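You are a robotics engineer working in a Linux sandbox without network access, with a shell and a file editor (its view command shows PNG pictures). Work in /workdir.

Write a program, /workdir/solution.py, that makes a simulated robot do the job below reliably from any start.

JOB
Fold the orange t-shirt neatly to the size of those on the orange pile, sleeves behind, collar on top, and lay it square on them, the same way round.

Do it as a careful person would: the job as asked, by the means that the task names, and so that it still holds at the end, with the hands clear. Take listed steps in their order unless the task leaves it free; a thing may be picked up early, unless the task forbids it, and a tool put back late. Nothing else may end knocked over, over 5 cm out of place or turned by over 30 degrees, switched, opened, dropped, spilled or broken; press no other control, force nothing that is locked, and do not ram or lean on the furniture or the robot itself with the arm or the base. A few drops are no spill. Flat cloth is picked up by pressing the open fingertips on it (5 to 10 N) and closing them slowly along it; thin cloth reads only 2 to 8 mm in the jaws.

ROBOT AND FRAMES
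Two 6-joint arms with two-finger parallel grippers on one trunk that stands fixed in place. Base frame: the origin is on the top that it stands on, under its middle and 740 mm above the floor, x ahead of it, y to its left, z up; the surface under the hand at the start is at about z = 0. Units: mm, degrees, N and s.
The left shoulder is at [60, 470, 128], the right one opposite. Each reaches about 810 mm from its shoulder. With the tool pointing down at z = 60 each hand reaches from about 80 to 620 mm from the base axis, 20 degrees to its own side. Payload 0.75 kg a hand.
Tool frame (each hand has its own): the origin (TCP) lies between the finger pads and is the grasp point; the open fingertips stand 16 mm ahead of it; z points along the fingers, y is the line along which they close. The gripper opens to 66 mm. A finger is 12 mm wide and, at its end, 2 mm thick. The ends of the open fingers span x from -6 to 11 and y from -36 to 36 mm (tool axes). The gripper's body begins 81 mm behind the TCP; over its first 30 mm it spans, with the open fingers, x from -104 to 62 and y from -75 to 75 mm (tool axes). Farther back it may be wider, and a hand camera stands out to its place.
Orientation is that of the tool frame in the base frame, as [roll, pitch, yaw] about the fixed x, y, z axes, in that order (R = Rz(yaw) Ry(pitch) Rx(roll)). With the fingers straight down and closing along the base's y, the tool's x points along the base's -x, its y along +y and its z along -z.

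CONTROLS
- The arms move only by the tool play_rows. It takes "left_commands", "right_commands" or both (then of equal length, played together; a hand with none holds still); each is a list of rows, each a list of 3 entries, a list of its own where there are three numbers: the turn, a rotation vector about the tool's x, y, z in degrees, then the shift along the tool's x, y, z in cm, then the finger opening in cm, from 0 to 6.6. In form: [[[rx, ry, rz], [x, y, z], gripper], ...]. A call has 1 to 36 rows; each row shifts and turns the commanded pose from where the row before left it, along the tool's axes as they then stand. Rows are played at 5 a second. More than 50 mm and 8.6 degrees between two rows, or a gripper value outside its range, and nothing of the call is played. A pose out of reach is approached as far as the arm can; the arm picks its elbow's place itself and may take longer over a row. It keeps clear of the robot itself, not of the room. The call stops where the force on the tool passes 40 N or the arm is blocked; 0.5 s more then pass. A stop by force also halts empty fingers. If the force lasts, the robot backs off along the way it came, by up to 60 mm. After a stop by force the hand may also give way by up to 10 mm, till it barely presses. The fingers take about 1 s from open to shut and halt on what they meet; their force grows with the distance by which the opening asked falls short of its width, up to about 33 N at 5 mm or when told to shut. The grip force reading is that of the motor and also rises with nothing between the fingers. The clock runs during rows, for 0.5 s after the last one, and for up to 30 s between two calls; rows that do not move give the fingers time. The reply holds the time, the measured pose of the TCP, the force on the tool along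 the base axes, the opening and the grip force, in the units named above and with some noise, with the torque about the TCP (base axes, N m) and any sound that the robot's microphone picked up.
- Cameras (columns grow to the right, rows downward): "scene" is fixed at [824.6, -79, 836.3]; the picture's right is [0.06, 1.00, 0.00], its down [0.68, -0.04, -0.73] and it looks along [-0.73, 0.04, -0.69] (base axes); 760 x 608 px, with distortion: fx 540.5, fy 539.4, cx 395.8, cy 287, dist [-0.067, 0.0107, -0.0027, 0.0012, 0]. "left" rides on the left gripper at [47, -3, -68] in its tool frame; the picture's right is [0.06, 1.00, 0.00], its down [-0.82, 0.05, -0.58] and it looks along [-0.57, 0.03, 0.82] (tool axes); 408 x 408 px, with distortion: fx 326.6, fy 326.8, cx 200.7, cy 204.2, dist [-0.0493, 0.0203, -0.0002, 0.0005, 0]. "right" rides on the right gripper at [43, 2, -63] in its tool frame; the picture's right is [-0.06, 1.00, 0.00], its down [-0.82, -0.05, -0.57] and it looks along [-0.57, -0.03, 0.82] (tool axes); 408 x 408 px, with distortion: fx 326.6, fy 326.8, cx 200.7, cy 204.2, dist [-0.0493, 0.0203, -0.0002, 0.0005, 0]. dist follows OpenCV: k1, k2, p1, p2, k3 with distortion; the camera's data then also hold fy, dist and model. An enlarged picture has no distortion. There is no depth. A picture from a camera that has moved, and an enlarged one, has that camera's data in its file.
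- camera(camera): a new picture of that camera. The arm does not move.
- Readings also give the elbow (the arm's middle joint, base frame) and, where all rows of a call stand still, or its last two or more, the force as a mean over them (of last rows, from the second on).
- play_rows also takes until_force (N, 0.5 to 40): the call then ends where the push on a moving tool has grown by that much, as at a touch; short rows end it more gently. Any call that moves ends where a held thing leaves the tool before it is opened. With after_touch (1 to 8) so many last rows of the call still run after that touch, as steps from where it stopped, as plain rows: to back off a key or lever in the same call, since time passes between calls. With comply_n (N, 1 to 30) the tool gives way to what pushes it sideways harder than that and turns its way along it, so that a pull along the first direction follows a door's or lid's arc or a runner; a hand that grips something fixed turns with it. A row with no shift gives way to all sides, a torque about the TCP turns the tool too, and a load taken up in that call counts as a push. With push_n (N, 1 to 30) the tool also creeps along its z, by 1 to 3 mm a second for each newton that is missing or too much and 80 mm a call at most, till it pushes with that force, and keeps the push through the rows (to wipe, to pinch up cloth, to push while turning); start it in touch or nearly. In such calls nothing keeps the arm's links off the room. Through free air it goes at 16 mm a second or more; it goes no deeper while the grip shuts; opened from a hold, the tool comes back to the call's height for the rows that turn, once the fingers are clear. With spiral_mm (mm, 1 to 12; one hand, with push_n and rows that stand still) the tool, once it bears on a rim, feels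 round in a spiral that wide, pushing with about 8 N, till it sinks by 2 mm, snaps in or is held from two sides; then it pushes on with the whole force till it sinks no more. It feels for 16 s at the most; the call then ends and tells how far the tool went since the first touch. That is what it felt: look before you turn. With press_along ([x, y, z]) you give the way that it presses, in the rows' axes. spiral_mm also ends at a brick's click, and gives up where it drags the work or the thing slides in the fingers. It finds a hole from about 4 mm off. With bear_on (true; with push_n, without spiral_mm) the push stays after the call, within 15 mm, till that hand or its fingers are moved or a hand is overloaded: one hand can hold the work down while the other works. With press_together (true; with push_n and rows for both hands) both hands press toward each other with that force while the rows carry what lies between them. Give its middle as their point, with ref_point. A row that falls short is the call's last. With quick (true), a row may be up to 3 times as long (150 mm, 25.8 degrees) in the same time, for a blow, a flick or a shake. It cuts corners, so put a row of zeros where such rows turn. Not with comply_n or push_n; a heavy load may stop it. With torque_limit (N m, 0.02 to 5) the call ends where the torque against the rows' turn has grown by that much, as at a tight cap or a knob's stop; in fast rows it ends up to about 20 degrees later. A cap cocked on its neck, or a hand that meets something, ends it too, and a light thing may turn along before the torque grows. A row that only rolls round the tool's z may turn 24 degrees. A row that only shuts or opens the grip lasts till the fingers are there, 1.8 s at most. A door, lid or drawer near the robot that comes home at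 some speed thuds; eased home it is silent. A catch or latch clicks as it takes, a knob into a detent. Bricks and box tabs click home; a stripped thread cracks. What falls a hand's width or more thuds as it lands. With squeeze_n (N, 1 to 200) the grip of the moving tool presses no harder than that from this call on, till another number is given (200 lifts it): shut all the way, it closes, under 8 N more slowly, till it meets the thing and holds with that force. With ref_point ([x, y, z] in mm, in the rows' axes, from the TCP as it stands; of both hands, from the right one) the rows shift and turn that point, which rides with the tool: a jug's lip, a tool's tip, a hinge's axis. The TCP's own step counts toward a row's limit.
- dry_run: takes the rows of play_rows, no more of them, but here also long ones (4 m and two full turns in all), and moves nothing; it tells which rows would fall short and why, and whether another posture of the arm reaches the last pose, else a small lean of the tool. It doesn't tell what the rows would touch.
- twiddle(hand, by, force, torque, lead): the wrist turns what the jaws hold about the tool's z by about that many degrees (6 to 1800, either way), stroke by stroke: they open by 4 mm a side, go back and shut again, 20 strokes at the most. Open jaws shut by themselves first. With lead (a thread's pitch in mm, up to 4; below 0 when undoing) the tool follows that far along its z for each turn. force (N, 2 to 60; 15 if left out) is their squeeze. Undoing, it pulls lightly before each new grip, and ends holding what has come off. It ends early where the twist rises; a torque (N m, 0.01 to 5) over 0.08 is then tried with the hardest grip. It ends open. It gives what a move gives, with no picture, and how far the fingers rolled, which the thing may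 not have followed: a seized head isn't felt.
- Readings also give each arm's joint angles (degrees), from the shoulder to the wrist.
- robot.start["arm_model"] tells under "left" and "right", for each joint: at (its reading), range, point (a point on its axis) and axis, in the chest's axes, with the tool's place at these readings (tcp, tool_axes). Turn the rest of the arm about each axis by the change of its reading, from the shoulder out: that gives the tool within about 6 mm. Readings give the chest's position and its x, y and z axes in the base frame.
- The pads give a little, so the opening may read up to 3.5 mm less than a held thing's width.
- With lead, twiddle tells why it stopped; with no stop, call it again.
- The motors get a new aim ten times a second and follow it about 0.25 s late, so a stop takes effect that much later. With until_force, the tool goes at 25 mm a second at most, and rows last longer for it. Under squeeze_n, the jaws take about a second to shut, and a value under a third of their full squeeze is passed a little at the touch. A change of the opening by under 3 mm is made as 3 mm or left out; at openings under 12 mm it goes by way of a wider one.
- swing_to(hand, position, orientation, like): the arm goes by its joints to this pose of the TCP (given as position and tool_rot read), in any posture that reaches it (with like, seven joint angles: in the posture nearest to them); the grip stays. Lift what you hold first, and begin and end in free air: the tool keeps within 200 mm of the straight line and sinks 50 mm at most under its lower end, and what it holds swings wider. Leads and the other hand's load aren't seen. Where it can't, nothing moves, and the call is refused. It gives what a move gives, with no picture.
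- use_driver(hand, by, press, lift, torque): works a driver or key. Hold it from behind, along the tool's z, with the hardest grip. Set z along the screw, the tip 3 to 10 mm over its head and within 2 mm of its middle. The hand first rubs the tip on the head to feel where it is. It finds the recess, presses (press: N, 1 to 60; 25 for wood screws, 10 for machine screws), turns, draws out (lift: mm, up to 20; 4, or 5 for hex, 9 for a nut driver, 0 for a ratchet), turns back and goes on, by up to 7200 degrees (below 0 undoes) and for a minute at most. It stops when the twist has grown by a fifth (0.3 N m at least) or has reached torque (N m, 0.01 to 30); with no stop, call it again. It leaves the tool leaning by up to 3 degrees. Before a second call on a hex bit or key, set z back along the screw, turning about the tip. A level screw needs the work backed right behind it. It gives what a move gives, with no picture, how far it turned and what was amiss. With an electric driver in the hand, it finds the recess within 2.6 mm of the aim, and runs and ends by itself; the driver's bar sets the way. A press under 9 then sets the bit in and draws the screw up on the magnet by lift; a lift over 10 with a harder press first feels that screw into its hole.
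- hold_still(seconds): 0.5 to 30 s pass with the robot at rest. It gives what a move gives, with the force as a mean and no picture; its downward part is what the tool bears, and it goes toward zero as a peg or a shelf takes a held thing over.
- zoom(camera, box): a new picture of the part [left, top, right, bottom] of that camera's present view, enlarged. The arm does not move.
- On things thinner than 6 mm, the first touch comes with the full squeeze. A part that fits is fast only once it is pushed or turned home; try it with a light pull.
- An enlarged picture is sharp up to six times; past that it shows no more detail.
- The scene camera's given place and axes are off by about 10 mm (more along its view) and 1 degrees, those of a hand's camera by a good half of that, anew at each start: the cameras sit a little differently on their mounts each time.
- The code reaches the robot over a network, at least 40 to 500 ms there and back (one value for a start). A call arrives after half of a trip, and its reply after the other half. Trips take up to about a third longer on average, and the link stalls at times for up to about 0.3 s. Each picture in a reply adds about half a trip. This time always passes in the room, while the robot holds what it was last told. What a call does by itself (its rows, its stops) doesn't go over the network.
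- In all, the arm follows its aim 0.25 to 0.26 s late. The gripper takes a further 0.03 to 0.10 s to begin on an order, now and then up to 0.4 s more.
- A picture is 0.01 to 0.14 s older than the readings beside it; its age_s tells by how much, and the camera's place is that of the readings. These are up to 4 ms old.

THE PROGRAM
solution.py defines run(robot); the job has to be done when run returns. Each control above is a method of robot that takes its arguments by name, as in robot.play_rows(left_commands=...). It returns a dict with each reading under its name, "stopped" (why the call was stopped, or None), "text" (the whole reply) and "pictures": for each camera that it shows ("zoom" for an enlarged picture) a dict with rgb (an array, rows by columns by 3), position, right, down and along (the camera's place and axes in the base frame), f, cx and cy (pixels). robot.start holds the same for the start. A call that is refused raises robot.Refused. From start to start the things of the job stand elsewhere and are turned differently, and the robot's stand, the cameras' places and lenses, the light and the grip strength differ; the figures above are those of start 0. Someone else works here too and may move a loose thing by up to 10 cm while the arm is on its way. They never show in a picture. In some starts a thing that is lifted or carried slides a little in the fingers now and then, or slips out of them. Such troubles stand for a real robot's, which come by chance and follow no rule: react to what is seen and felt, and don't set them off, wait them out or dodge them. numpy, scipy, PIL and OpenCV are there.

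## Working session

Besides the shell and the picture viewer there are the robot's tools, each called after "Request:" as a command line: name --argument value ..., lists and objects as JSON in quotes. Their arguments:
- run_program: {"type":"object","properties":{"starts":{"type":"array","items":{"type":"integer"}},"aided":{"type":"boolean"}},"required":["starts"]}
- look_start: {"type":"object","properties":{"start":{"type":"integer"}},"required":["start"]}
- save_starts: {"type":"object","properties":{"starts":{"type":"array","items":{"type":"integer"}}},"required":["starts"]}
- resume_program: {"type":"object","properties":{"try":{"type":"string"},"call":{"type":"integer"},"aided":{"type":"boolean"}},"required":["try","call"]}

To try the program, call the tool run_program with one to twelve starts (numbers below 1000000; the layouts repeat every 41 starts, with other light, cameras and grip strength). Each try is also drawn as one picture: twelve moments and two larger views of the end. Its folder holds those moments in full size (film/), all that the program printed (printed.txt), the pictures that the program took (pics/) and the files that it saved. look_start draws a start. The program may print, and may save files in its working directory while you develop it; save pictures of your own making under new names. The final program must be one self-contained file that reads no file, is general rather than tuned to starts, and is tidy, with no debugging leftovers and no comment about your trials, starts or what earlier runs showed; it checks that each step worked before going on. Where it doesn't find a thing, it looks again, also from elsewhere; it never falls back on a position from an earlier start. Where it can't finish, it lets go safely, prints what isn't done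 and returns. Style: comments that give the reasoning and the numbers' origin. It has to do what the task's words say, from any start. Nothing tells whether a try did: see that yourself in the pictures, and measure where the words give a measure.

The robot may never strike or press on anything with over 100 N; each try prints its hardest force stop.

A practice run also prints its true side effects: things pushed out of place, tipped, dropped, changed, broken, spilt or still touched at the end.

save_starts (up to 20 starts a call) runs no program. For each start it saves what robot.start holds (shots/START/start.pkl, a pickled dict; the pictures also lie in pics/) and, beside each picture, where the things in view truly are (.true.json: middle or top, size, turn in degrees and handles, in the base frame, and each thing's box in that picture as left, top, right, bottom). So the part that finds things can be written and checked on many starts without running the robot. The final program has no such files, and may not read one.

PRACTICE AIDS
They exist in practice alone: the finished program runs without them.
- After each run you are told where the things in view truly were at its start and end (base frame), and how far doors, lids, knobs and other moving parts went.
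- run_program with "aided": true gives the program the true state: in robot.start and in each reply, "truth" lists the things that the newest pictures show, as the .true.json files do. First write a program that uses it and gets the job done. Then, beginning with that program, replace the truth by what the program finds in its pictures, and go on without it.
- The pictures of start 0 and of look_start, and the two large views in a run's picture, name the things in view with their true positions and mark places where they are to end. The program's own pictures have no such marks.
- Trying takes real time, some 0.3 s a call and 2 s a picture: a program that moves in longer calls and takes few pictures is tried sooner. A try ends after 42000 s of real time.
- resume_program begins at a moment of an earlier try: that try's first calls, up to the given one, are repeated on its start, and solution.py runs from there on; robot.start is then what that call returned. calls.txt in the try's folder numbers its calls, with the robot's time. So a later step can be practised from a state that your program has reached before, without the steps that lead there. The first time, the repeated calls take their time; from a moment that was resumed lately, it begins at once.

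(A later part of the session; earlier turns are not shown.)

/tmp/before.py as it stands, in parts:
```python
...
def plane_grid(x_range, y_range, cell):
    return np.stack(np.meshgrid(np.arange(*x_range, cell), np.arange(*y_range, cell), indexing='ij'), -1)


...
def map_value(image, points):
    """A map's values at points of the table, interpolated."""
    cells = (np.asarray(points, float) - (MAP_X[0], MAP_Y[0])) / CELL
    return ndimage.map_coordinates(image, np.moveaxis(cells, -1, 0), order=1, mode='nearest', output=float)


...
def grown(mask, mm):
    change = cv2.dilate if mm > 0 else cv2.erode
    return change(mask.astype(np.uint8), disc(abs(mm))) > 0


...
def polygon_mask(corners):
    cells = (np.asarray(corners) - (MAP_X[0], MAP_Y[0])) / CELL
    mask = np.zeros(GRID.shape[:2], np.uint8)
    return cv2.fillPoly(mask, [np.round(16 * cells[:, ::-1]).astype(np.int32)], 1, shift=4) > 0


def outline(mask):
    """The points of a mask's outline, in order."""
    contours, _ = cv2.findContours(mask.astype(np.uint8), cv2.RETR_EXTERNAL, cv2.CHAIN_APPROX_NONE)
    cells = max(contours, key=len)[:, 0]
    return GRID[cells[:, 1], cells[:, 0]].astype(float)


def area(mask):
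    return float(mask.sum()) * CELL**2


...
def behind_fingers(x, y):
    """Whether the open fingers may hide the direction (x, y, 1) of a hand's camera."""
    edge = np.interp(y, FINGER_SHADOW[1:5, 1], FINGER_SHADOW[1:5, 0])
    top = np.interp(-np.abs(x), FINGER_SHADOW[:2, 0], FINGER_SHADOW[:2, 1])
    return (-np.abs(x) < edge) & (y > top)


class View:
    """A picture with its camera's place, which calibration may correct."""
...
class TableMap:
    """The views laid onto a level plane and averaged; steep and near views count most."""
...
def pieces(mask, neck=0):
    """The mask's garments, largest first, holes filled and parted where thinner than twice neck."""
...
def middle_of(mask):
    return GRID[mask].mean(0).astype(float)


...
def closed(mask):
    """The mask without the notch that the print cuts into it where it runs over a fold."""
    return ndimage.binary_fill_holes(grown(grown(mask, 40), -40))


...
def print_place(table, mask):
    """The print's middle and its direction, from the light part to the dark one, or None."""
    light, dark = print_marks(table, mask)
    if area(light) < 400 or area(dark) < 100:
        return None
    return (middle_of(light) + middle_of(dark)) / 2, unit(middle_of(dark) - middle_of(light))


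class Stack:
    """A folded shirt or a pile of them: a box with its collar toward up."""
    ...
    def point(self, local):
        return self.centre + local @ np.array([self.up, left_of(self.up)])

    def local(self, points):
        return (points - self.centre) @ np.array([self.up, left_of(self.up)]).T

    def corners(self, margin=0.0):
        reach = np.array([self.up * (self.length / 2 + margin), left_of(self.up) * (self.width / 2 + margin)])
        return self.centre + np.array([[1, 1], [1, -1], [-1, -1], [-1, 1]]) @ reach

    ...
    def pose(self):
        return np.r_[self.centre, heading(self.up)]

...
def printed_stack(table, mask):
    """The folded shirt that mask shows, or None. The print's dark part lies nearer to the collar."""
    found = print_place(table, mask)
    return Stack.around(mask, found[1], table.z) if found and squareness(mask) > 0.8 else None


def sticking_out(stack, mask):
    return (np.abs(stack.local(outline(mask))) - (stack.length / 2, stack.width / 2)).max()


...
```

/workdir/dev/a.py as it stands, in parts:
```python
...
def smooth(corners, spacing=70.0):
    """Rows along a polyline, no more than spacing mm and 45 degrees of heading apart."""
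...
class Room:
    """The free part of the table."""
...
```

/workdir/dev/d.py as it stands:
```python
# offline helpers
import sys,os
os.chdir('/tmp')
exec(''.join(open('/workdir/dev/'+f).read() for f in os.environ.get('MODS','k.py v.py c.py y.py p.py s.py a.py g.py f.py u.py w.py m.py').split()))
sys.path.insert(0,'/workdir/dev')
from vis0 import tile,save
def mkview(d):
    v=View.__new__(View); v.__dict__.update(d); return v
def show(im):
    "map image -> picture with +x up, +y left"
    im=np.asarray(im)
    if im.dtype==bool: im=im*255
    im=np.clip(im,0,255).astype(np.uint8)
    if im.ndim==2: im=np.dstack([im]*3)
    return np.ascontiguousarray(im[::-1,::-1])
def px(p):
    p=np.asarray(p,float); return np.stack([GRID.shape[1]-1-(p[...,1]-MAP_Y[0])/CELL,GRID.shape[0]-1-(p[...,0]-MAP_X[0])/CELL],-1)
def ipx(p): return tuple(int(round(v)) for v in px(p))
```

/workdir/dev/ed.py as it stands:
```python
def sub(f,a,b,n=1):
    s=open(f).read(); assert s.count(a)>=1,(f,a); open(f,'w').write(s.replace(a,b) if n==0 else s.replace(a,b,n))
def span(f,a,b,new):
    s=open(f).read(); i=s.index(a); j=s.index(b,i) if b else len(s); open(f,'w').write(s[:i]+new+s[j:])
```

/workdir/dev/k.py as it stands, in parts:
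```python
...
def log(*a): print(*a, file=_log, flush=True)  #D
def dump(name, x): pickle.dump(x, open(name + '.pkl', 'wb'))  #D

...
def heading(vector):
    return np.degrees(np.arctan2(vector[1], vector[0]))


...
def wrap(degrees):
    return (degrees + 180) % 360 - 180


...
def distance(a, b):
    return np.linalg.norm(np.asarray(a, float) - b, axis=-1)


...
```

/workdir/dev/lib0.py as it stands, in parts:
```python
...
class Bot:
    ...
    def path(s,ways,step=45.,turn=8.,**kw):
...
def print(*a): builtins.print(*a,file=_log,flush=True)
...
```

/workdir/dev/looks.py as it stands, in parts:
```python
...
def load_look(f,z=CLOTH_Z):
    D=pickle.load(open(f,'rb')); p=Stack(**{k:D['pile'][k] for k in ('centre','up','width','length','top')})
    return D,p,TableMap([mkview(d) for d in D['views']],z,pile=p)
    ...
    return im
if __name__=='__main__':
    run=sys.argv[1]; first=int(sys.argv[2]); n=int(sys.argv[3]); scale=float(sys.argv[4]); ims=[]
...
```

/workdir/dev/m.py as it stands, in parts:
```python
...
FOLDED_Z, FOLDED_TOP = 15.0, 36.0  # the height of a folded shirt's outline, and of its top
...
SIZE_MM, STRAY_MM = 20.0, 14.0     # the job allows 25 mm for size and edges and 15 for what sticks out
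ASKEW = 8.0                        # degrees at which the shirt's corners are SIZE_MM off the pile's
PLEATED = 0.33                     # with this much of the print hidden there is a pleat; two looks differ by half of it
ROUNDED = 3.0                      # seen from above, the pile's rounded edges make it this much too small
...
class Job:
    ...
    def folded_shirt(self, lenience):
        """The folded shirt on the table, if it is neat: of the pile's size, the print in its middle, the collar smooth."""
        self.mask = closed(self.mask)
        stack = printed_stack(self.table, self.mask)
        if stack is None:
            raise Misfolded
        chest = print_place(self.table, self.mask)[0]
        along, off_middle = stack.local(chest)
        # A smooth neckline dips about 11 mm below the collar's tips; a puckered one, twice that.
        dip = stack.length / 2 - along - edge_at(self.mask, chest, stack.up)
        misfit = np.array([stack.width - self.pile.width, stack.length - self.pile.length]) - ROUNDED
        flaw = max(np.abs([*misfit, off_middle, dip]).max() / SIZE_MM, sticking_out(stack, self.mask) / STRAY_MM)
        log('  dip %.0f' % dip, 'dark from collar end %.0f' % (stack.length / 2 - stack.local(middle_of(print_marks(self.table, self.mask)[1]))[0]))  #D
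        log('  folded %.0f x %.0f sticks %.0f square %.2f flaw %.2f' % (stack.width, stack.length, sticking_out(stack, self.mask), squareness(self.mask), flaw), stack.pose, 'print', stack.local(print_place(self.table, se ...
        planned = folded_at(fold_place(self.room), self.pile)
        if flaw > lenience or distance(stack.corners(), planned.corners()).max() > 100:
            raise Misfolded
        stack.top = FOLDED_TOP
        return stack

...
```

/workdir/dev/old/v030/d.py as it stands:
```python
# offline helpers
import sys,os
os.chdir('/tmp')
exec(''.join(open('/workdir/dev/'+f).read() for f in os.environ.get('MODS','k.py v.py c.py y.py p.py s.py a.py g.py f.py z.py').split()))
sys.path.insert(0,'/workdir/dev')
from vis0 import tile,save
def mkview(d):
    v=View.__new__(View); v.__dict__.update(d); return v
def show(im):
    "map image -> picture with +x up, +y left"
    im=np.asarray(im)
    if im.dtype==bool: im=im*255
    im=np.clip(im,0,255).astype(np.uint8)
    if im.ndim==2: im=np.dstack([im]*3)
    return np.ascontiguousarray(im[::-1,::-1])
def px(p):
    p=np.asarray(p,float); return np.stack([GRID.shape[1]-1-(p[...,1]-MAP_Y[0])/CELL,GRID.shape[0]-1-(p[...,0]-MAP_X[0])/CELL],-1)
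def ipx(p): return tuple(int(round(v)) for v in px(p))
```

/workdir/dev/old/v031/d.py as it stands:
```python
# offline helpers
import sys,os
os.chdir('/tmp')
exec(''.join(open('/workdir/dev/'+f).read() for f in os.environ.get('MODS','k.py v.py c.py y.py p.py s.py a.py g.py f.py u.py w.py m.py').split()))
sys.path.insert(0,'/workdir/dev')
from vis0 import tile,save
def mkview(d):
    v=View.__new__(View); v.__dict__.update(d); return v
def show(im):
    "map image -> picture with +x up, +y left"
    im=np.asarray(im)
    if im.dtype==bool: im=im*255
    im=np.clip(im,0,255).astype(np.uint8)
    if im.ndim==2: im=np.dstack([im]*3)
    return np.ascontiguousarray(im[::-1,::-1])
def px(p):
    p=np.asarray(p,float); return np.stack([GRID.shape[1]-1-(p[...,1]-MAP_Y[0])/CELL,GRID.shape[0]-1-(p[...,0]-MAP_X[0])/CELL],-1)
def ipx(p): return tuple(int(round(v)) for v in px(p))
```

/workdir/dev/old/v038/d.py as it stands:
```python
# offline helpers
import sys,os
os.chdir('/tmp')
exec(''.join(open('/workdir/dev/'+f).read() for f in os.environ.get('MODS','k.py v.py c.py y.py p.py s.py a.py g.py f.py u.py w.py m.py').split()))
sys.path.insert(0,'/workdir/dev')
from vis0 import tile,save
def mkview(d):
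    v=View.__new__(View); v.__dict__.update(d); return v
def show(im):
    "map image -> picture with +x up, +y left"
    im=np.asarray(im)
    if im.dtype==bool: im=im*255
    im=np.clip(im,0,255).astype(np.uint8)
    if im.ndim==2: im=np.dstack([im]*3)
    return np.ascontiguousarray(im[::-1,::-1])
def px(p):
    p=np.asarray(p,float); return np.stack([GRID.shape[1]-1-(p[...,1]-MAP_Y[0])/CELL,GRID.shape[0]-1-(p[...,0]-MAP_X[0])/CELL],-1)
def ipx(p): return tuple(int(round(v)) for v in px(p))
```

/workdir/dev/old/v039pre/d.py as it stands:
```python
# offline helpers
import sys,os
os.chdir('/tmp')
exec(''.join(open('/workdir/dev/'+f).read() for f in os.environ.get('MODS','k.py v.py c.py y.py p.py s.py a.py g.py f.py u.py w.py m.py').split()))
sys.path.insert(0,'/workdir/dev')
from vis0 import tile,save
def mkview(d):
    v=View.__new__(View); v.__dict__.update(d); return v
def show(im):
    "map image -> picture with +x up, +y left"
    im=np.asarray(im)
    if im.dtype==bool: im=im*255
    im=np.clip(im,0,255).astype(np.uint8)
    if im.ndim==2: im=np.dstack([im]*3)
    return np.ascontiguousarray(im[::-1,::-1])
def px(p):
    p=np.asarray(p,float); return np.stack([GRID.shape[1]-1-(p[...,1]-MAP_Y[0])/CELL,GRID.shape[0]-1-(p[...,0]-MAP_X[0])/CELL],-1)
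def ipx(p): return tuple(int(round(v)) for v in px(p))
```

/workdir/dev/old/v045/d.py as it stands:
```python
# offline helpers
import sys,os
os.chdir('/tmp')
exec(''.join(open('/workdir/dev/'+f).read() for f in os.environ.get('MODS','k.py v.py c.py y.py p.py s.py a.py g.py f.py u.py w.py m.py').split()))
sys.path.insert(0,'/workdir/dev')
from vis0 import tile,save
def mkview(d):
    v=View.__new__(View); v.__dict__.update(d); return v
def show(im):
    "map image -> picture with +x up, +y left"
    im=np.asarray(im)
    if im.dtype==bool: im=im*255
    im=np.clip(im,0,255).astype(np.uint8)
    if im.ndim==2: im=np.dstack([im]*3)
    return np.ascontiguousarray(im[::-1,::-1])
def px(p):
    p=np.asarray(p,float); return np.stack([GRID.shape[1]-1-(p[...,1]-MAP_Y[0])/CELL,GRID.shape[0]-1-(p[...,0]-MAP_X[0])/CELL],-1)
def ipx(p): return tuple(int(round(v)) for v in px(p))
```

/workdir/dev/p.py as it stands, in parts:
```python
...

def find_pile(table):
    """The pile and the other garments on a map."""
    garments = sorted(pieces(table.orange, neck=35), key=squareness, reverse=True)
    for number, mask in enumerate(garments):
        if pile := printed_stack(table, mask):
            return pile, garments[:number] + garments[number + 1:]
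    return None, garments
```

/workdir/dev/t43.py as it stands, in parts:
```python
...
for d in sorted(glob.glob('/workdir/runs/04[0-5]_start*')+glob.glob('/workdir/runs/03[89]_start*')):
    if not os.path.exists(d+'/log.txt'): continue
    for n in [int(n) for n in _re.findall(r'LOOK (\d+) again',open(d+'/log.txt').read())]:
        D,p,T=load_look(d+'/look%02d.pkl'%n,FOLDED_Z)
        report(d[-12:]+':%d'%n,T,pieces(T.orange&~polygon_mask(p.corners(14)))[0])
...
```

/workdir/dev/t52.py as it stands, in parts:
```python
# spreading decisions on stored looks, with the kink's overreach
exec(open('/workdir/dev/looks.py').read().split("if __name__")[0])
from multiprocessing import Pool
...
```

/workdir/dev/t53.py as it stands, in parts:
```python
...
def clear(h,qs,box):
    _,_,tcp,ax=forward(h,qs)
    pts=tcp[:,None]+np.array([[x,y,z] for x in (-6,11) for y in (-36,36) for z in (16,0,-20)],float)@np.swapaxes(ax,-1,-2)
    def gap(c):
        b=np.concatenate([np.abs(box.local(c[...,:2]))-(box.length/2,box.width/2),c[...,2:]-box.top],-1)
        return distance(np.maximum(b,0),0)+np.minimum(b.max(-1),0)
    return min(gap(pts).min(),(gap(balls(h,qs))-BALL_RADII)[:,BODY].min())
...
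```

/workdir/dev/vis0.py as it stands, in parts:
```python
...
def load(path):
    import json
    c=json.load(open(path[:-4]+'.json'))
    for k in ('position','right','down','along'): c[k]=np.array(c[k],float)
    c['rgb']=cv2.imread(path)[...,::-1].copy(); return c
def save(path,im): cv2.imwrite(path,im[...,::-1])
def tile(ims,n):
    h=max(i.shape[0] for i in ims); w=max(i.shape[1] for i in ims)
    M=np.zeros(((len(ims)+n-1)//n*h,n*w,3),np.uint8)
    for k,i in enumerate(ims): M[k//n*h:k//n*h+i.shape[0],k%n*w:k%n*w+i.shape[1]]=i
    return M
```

View /tmp/a.png

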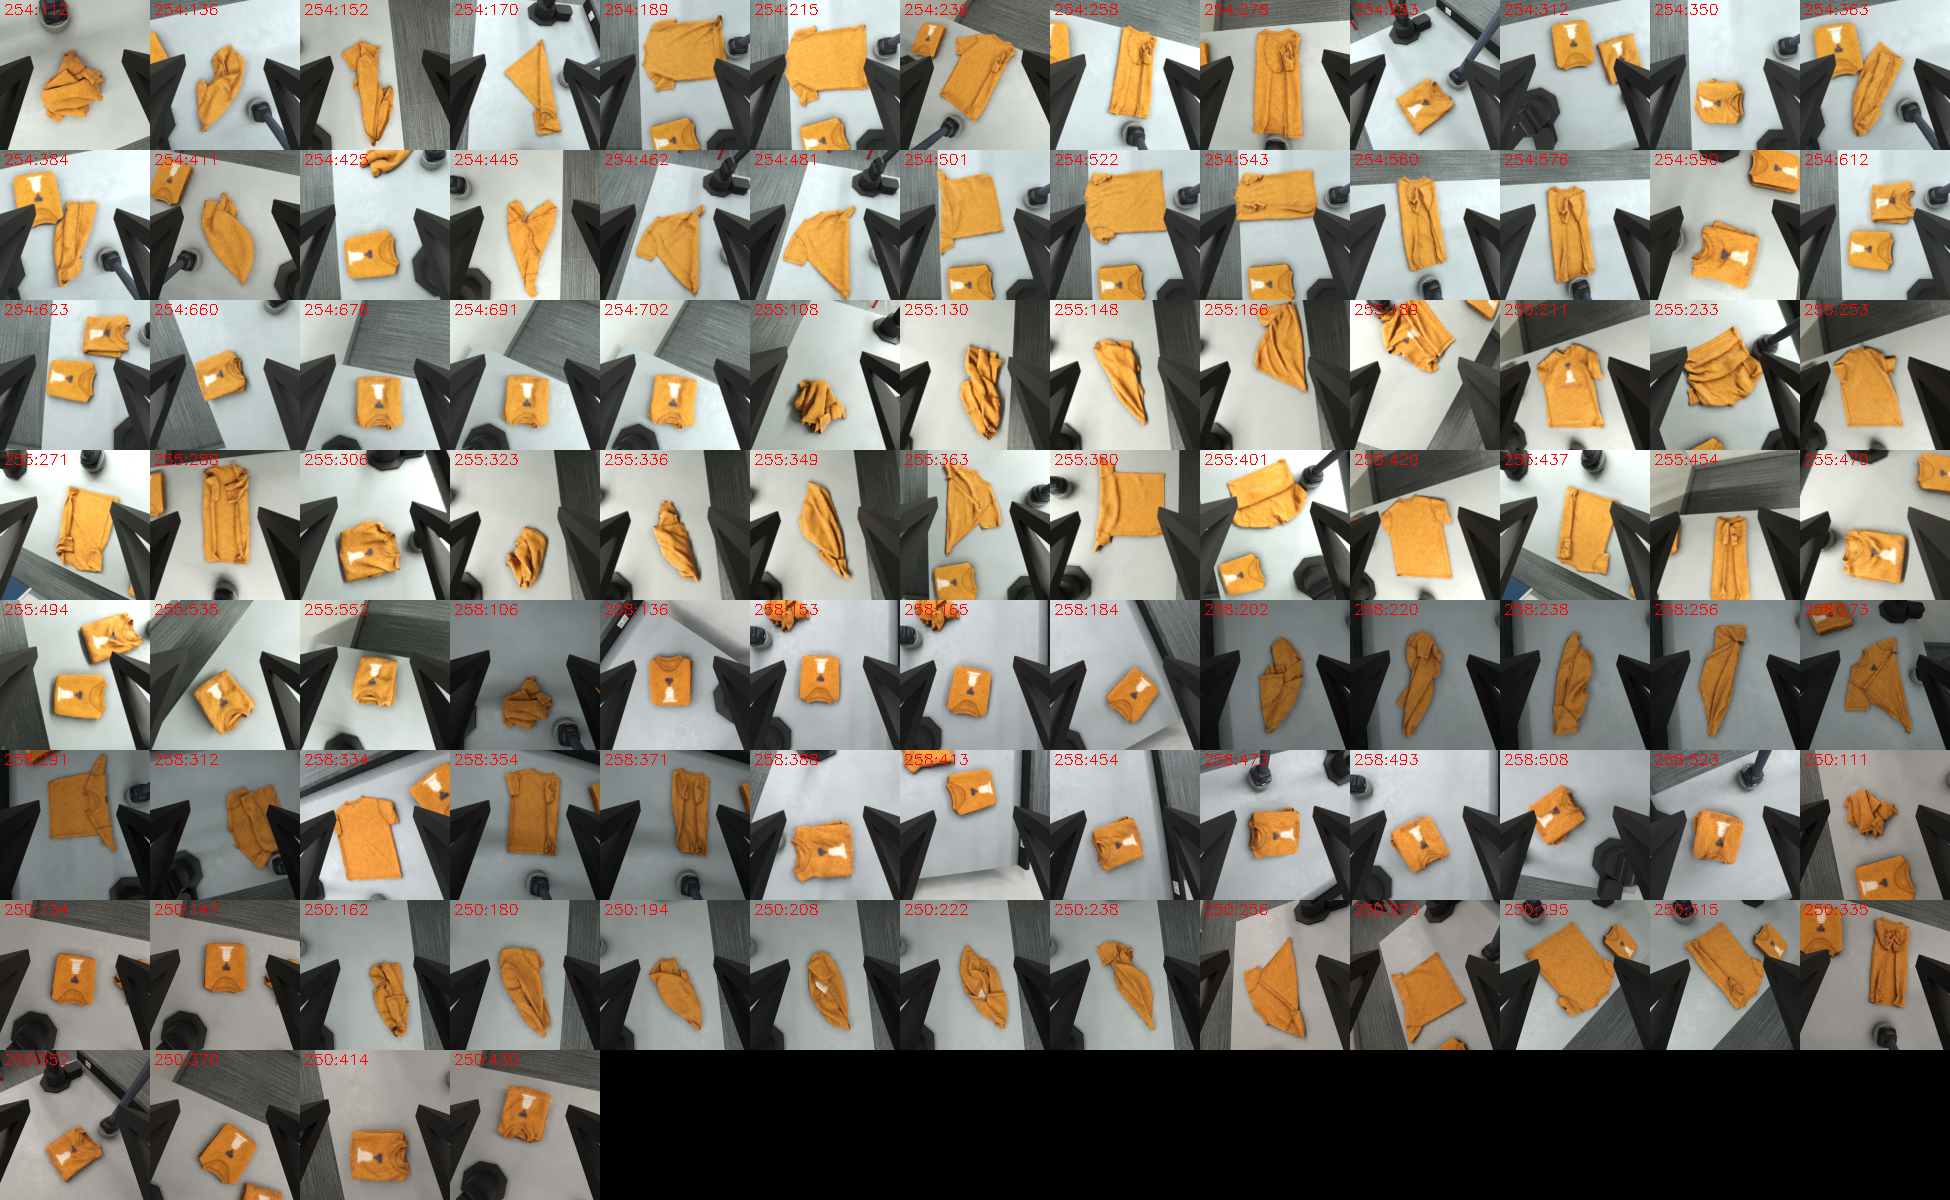

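```bash
cd /workdir/dev; cat > t55.py <<'E'
# folded shirts on the table in stripped runs, picture by picture (cameras uncorrected)
exec(open('/workdir/dev/d.py').read()); import glob,json
from multiprocessing import Pool
def one(d):
    out=[]
    for f in sorted(glob.glob(d+'/pics/*t.json'),key=lambda f:int(f.split('/')[-1].split('_')[0]))[-34:]:
        j=json.load(open(f)); j['rgb']=cv2.imread(f[:-4]+'png')[...,::-1].copy(); v=View(j,'x',{})
        x,y=np.moveaxis((plane_grid((0,408),(0,408),1)-v.middle)/v.focal,-1,0); clear=np.uint8(~behind_fingers(x,y).T); v.unhidden=lambda:clear.copy()
        T=TableMap([v],FOLDED_Z)
        for m in pieces(T.orange):
            if distance(middle_of(m),[200,0])<70 and area(grown(m,3)&~T.known)<10:
                m=closed(m); st=printed_stack(T,m)
                if st and abs(wrap(st.pose[2]-180))<20: out.append('%s %.0fx%.0f st %.0f'%(f.split('/')[-1][:-5],st.width,st.length,sticking_out(st,m)))
    return d[-12:]+' '+' | '.join(out)
print('\n'.join(Pool(2).map(one,sorted(glob.glob('/workdir/runs/046_*')+glob.glob('/workdir/runs/050_*')),1)))
E
python t55.py
```

```text
046_start223 310_left 178x236 st 2
046_start228 626_left 166x200 st 4
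046_start231 741_right 184x220 st 8
046_start232 359_left 193x227 st 5
046_start233 305_right 182x211 st 4
046_start234 325_right 181x222 st 12
046_start236 268_right 168x222 st 3 | 296_left 178x234 st 2
046_start239 372_right 191x230 st 5 | 376_left 194x229 st 5 | 398_right 190x224 st 3
046_start240 356_left 184x231 st 6 | 382_left 178x222 st 8
046_start241 268_left 168x236 st 5 | 296_right 171x241 st 5
046_start243 701_left 193x228 st 5
/046_start40 266_left 154x213 st 3
050_start247 273_right 182x225 st 10 | 276_left 179x222 st 7 | 300_right 185x227 st 11
050_start248 290_right 181x227 st 4 | 311_left 188x230 st 7 | 325_left 188x229 st 7 | 333_right 179x228 st 6
050_start249 287_left 171x225 st 7 | 323_left 173x224 st 7
050_start250 352_left 182x223 st 4 | 381_left 182x223 st 5
050_start251 369_left 184x221 st 4
050_start252 398_left 196x216 st 3
050_start253 865_right 170x215 st 5 | 868_left 177x223 st 2
050_start254 627_left 187x204 st 9
050_start255 470_right 174x234 st 3 | 502_left 173x228 st 3
050_start256 290_right 173x215 st 4 | 320_right 173x214 st 4
050_start257 274_right 166x226 st 3 | 323_right 173x236 st 4
050_start258 388_right 190x223 st 8
```

```bash
cd /workdir/dev; cat > t56.py <<'E'
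# folded shirts on the table: outline measures
exec(open('/workdir/dev/looks.py').read().split("if __name__")[0]); import glob,json
from multiprocessing import Pool
def one(d):
    out=[]
    if os.path.exists(d+'/log.txt'):
        for n in [int(n) for n in re.findall(r'LOOK (\d+) again',open(d+'/log.txt').read())]:
            D,p,T=load_look(d+'/look%02d.pkl'%n,FOLDED_Z); m0=pieces(T.orange&~polygon_mask(p.corners(14)))[0]; out.append((T,m0))
    else:
      for f in sorted(glob.glob(d+'/pics/*t.json'),key=lambda f:int(f.split('/')[-1].split('_')[0]))[-34:]:
        j=json.load(open(f)); j['rgb']=cv2.imread(f[:-4]+'png')[...,::-1].copy(); v=View(j,'x',{})
        x,y=np.moveaxis((plane_grid((0,408),(0,408),1)-v.middle)/v.focal,-1,0); clear=np.uint8(~behind_fingers(x,y).T); v.unhidden=lambda:clear.copy()
        T=TableMap([v],FOLDED_Z)
        for m in pieces(T.orange):
            if distance(middle_of(m),[200,0])<70 and area(grown(m,3)&~T.known)<10:
                st=printed_stack(T,closed(m))
                if st and abs(wrap(st.pose[2]-180))<20: out.append((T,m))
    res=[]
    for T,m in out[:1]:
        st=printed_stack(T,closed(m)); res.append((d.split('runs/')[1].replace('_start',' '),st.__dict__,m,np.uint8(T.colour),print_place(T,closed(m))))
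    return res
R=sum(Pool(2).map(one,sorted(glob.glob('/workdir/runs/04[256]_*')+glob.glob('/workdir/runs/050_*')),1),[])
pickle.dump(R,open('/tmp/folded.pkl','wb'))
E
python t56.py; cat > t57.py <<'E'
exec(open('/workdir/dev/d.py').read())
ims=[]
for name,d,m0,col,pp in pickle.load(open('/tmp/folded.pkl','rb')):
    st=Stack(**d); m=closed(m0); a,b=st.local(outline(m)).T
    fold=(a<0)&(np.abs(b)<.38*st.width); sk=np.degrees(np.polyfit(b[fold],a[fold],1)[0])
    txt='%s st%.0f sk%.0f pr%.0f'%(name[4:],sticking_out(st,m),sk,wrap(st.pose[2]-heading(pp[1])))
    P=st.point(plane_grid((-130,130),(-118,118),1.1)); im=np.uint8(np.dstack([map_value(col[...,k],P) for k in range(3)])).copy()
    cv2.rectangle(im,(int((118-st.width/2)/1.1),int((130-st.length/2)/1.1)),(int((118+st.width/2)/1.1),int((130+st.length/2)/1.1)),(0,0,255),1)
    cv2.putText(im,txt,(3,12),0,.5,(255,0,0),2); ims.append(im)
save('/tmp/a.png',tile(ims,9))
E
python t57.py
```

```text
(no output)
```

View /tmp/a.png

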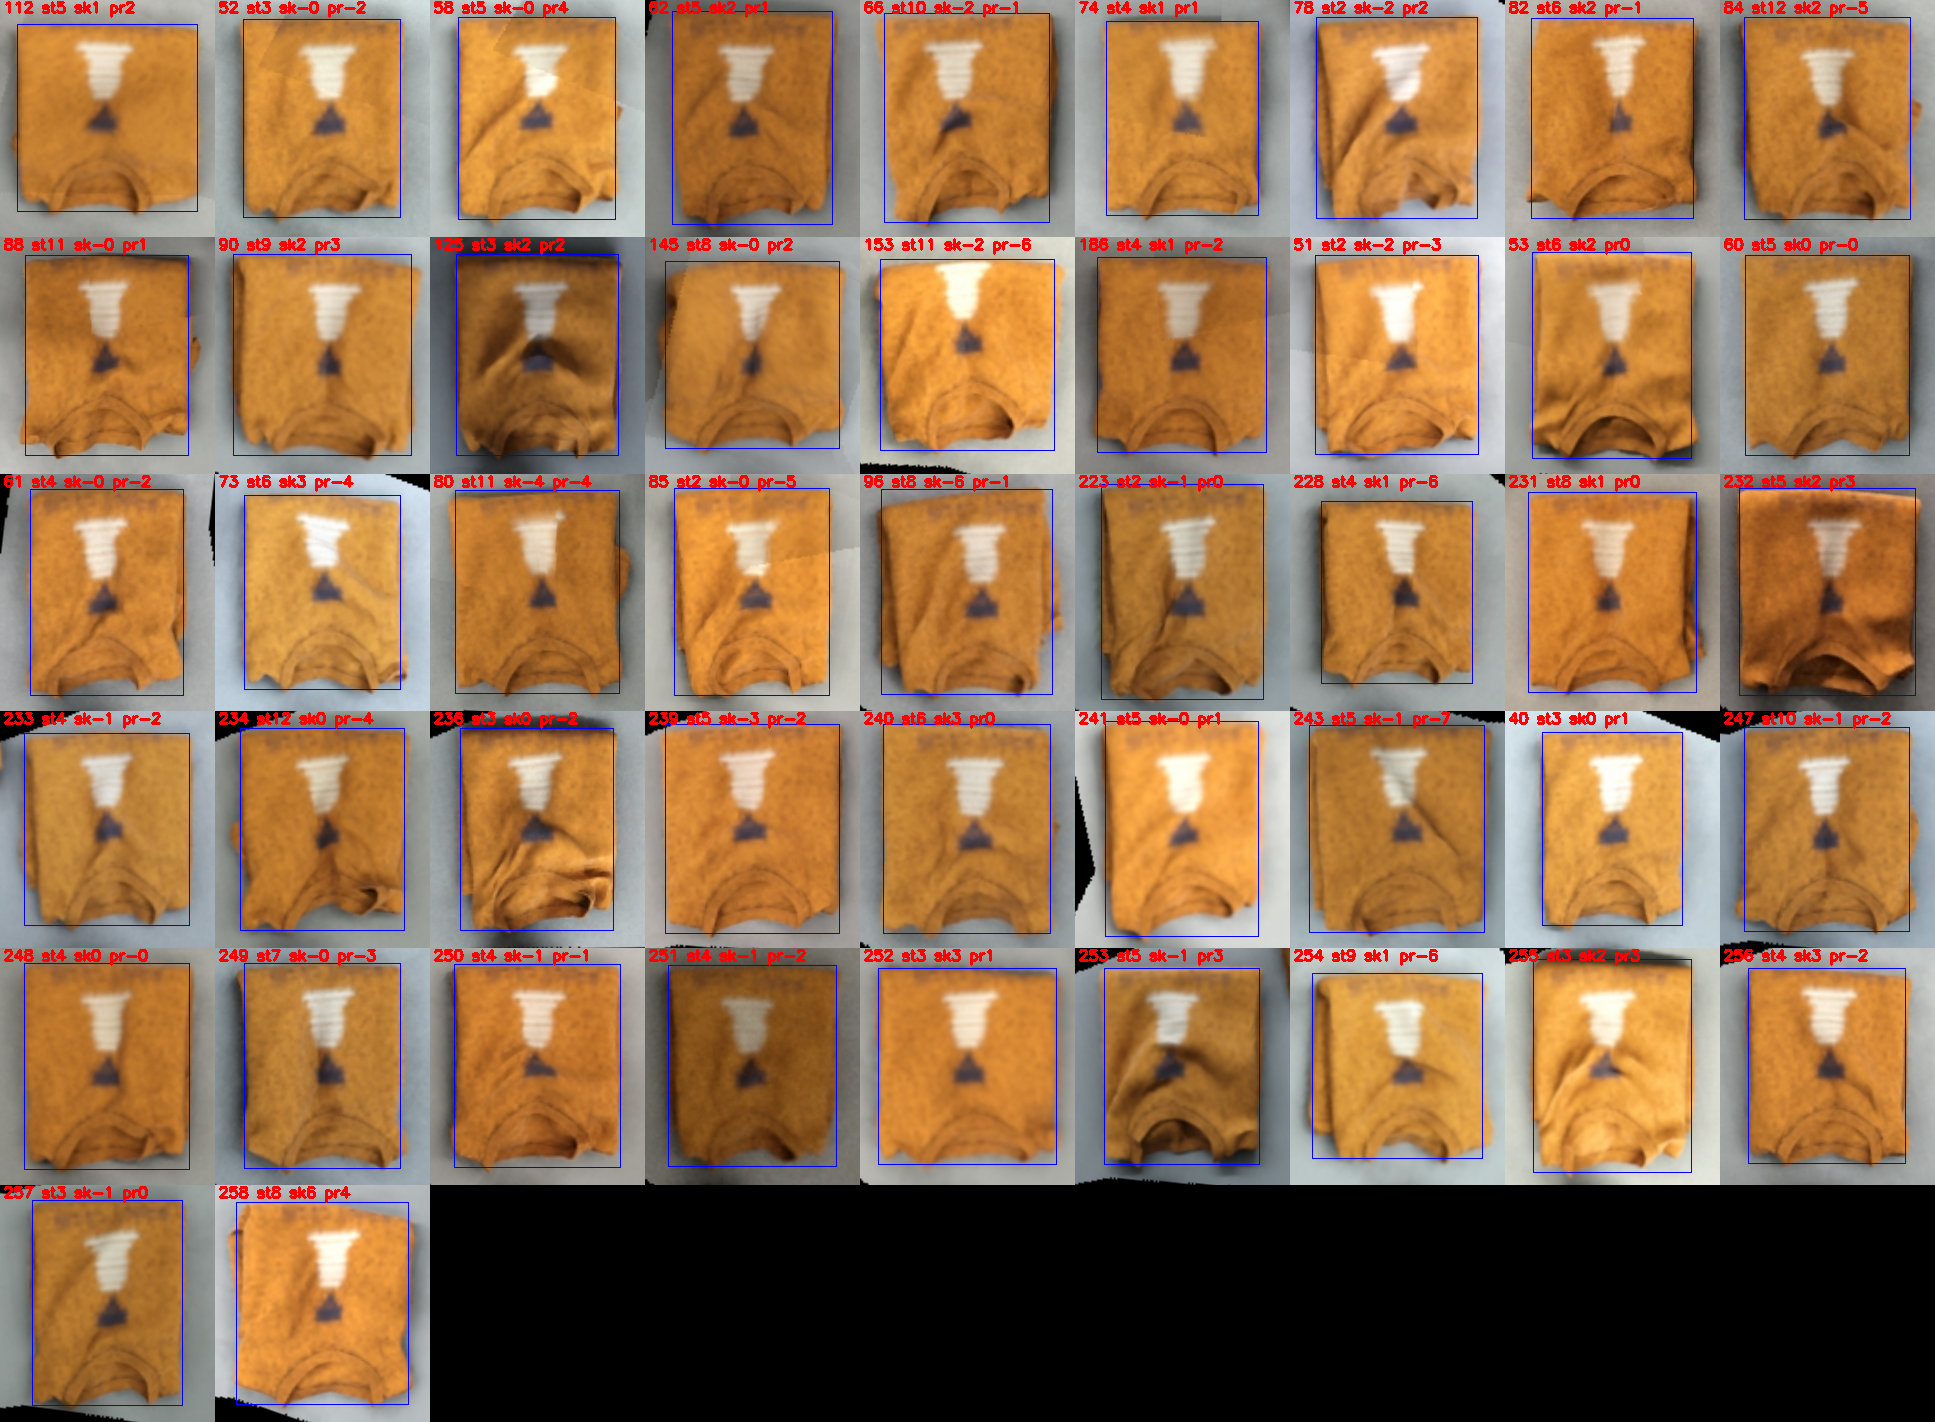

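```bash
cd /workdir/dev; cat > e51.py <<'E'
from ed import *
sub('p.py','''def find_pile(table):''','''def fold_slant(stack, mask):
    """By how many degrees the edge opposite the collar is off square to the sides."""
    along, across = stack.local(outline(mask)).T
    fold = (along < 0) & (np.abs(across) < 0.38 * stack.width)
    return abs(np.degrees(np.polyfit(across[fold], along[fold], 1)[0]))


def find_pile(table):''')
sub('m.py','''PLEATED = 0.33 ''','''LOPSIDED = 4.8                     # degrees off square at which one end of the fold stands out by STRAY_MM
PLEATED = 0.33 ''')
sub('m.py','''        flaw = max(np.abs([*misfit, off_middle, dip]).max() / SIZE_MM, sticking_out(stack, self.mask) / STRAY_MM)
''','''        flaw = max(np.abs([*misfit, off_middle, dip]).max() / SIZE_MM, sticking_out(stack, self.mask) / STRAY_MM,
                   fold_slant(stack, self.mask) / LOPSIDED)
''')
sub('m.py','''"""The folded shirt on the table, if it is neat: of the pile's size, the print in its middle, the collar smooth."""''','''"""The folded shirt, if it is neat: square, of the pile's size, the print in its middle, the collar smooth."""''')
sub('m.py',"log('  dip %.0f' % dip,","log('  dip %.0f slant %.1f' % (dip, fold_slant(stack, self.mask)),")
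E
PYTHONPATH=. python e51.py; ls ../shots/24/pics; cat ../shots/24/pics/000_scene.json; cat ../shots/24/pics/000_scene.true.json | cut -c1-900; cat s.py | head -50
```

```text
000_left.json
000_left.png
000_left.true.json
000_right.json
000_right.png
000_right.true.json
000_scene.json
000_scene.png
000_scene.true.json
{"position": [-275.5, -293.6, 929.3], "right": [0.398, -0.9174, 0.0], "down": [-0.7145, -0.3099, -0.6273], "along": [0.5755, 0.2496, -0.7788], "f": 733.8, "cx": 395.8, "cy": 287.0, "fy": 732.2, "dist": [-0.067, 0.0107, -0.0027, 0.0012, 0], "model": "radial", "age_s": 0.057}{"time_s": 0.0, "things": [{"name": "orange t-shirt", "centre": [87.0, -208.0, 28.0], "corners": [[-34.0, -171.0, 7.0], [93.0, -308.0, 38.0], [186.0, -277.0, 13.0], [92.0, -96.0, 11.0]], "top_z": 73.0, "own_corners": [[152.0, -220.0, 2.0], [115.0, -136.0, 2.0], [82.0, -112.0, 1.0], [139.0, -286.0, 1.0]], "lies_open": 0.2, "neck": [-14.0, -198.0, 2.0], "box": [362, 439, 535, 598]}]}


# ---------------------------------------------------------------------------
# How the shirt lies
# ---------------------------------------------------------------------------

# Half of the flat shirt's outline, measured on a map: x from the hem to the collar, y across.
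HEM, ARMPIT, CUFF_LOW, CUFF_TOP, SHOULDER_SEAM, NECK_SIDE, NECK = HALF_OUTLINE = np.array(
    [[0, 157], [252, 159], [248, 200], [332, 246], [390, 140], [432, 53], [418, 0]], float)
PATTERN = np.vstack([HALF_OUTLINE, HALF_OUTLINE[-2::-1] * (1, -1)])
PATTERN_DISTANCE = signed_distance(polygon_mask(PATTERN))
PATTERN_MIDDLE = middle_of(PATTERN_DISTANCE < 0)


def nearly_flat(mask):
    return area(mask) > 0.8 * area(PATTERN_DISTANCE < 0)


def mirrored(point, side):
    return point * np.array([1, side])


class Lie:
    """The pattern on the table; what would lie beyond a straight fold is turned over it."""

    def __init__(self, x, y, angle, fold_angle=0.0, fold_at=5000.0):
        self.origin, self.angle = np.array([x, y]), angle
        self.up = toward(angle)
        self.axes = np.array([self.up, left_of(self.up)])
        self.normal, self.fold_at = toward(fold_angle), fold_at
        self.match = 0.0

    def on_pattern(self, points):
        return (points - self.origin) @ self.axes.T + PATTERN_MIDDLE

    def unfolded(self, pattern_points):
        return (pattern_points - PATTERN_MIDDLE) @ self.axes + self.origin

    def beyond(self, points):
        return (points - self.origin) @ self.normal - self.fold_at

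    def turned_over(self, points):
        return points - 2 * self.beyond(points)[..., None] * self.normal

    def on_table(self, pattern_points):
        points = self.unfolded(pattern_points)
        return np.where(self.beyond(points)[..., None] > 0, self.turned_over(points), points)

    def layer_distances(self, points):
        return [map_value(PATTERN_DISTANCE, self.on_pattern(at)) for at in (points, self.turned_over(points))]
```

View /workdir/shots/24/pics/000_scene.png

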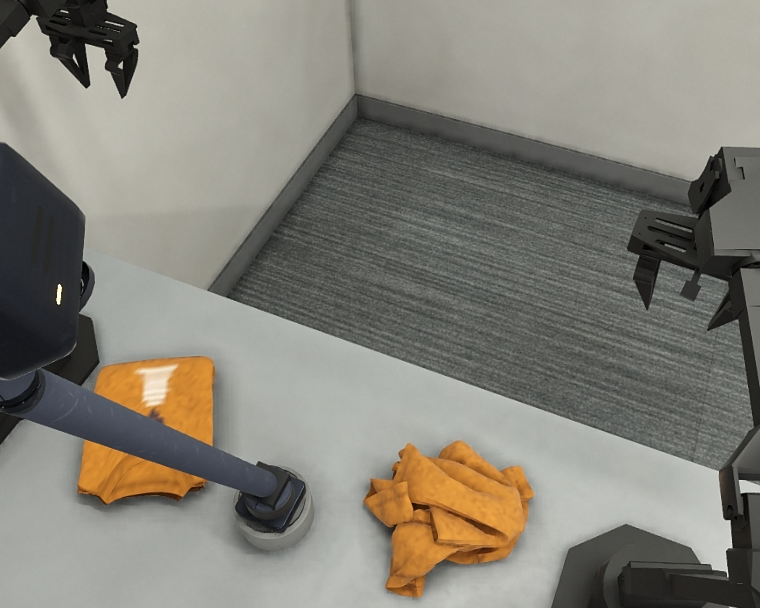

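```bash
cd /workdir/dev; cut -d' ' -f4- ../runs/050_*/calls.txt | sort | uniq -c; cat > t58.py <<'E'
exec(open('/workdir/dev/looks.py').read().split("if __name__")[0])
out=[]
for d in sorted(glob.glob('/workdir/runs/04[25]_*')+glob.glob('/workdir/runs/03[89]_*')):
    for n,fl in re.findall(r'LOOK (\d+) cross[^\n]*\n(?:  dip[^\n]*\n)?  folded[^\n]*flaw ([\d.]+)',open(d+'/log.txt').read()):
        if float(fl)<1:
            D,p,T=load_look(d+'/look%02d.pkl'%int(n),FOLDED_Z); m=closed(pieces(T.orange&~polygon_mask(p.corners(14)))[0])
            out.append((round(float(fold_slant(printed_stack(T,m),m)),1),d.split('start')[1]))
print(sorted(out))
E
python t58.py; ./strip.sh; awk 'length>125' ../solution.py; mkdir -p old/v048; cp k.py v.py c.py y.py p.py s.py a.py g.py f.py u.py w.py m.py ../solution.py old/v048/; diff old/v047/solution.py ../solution.py
```

```text
    916 camera
   4624 play_rows
[]
2486 ../solution.py
unused globals {'CUFF_LOW', 'run', 'ARMPIT'}
attrs never read set() methods never used set()
self attrs never set set()
longest 125 0
[]
888a889,895
> def fold_slant(stack, mask):
>     """By how many degrees the edge opposite the collar is off square to the sides."""
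>     along, across = stack.local(outline(mask)).T
>     fold = (along < 0) & (np.abs(across) < 0.38 * stack.width)
>     return abs(np.degrees(np.polyfit(across[fold], along[fold], 1)[0]))
> 
> 
1981a1989
> LOPSIDED = 4.8                     # degrees off square at which one end of the fold stands out by STRAY_MM
2385c2393
<         """The folded shirt on the table, if it is neat: of the pile's size, the print in its middle, the collar smooth."""
---
>         """The folded shirt, if it is neat: square, of the pile's size, the print in its middle, the collar smooth."""
2395c2403,2404
<         flaw = max(np.abs([*misfit, off_middle, dip]).max() / SIZE_MM, sticking_out(stack, self.mask) / STRAY_MM)
---
>         flaw = max(np.abs([*misfit, off_middle, dip]).max() / SIZE_MM, sticking_out(stack, self.mask) / STRAY_MM,
>                    fold_slant(stack, self.mask) / LOPSIDED)
```

```bash
cd /workdir/dev; cat > t58.py <<'E'
exec(open('/workdir/dev/looks.py').read().split("if __name__")[0])
from multiprocessing import Pool
def one(d):
    out=[]; n=None
    for line in open(d+'/log.txt'):
        if line.startswith('LOOK'): n=int(line.split()[1])
        if line.startswith('  folded') and float(re.search(r'flaw ([\d.]+)',line)[1])<1:
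            D,p,T=load_look(d+'/look%02d.pkl'%n,FOLDED_Z); job=Job.__new__(Job); job.home=p; job.pile=p; job.far_edge=D['edge']; job.room=Room(p,D['edge'])
            job.table,job.mask=T,pieces(T.orange&~polygon_mask(p.corners(14)))[0]
            try: job.folded_shirt(1.); ok=''
            except Misfolded: ok=' REJECT'
            out.append((round(float(fold_slant(printed_stack(T,job.mask),job.mask)),1),d.split('start')[1]+ok))
    return out
print(sorted(sum(Pool(2).map(one,sorted(glob.glob('/workdir/runs/04[25]_*')+glob.glob('/workdir/runs/03[89]_*')),1),[])))
E
python t58.py
```

```text
[(0.2, '33'), (0.2, '52'), (0.2, '74'), (0.3, '44'), (0.3, '60'), (0.4, '26'), (0.4, '85'), (0.6, '28'), (0.6, '29'), (0.6, '42'), (0.6, '46'), (0.7, '145'), (0.7, '58'), (0.7, '78'), (1.1, '112'), (1.1, '45'), (1.1, '48'), (1.2, '88'), (1.5, '186'), (1.5, '34'), (1.6, '61'), (1.8, '51'), (1.8, '53'), (1.9, '125'), (1.9, '49'), (1.9, '82'), (2.2, '62'), (2.2, '84'), (2.3, '66'), (2.6, '153'), (2.6, '39'), (2.8, '73'), (3.1, '43'), (3.3, '36'), (3.4, '90'), (3.6, '80'), (4.0, '23'), (4.6, '38'), (4.7, '55'), (4.8, '31 REJECT'), (6.8, '96 REJECT')]
```

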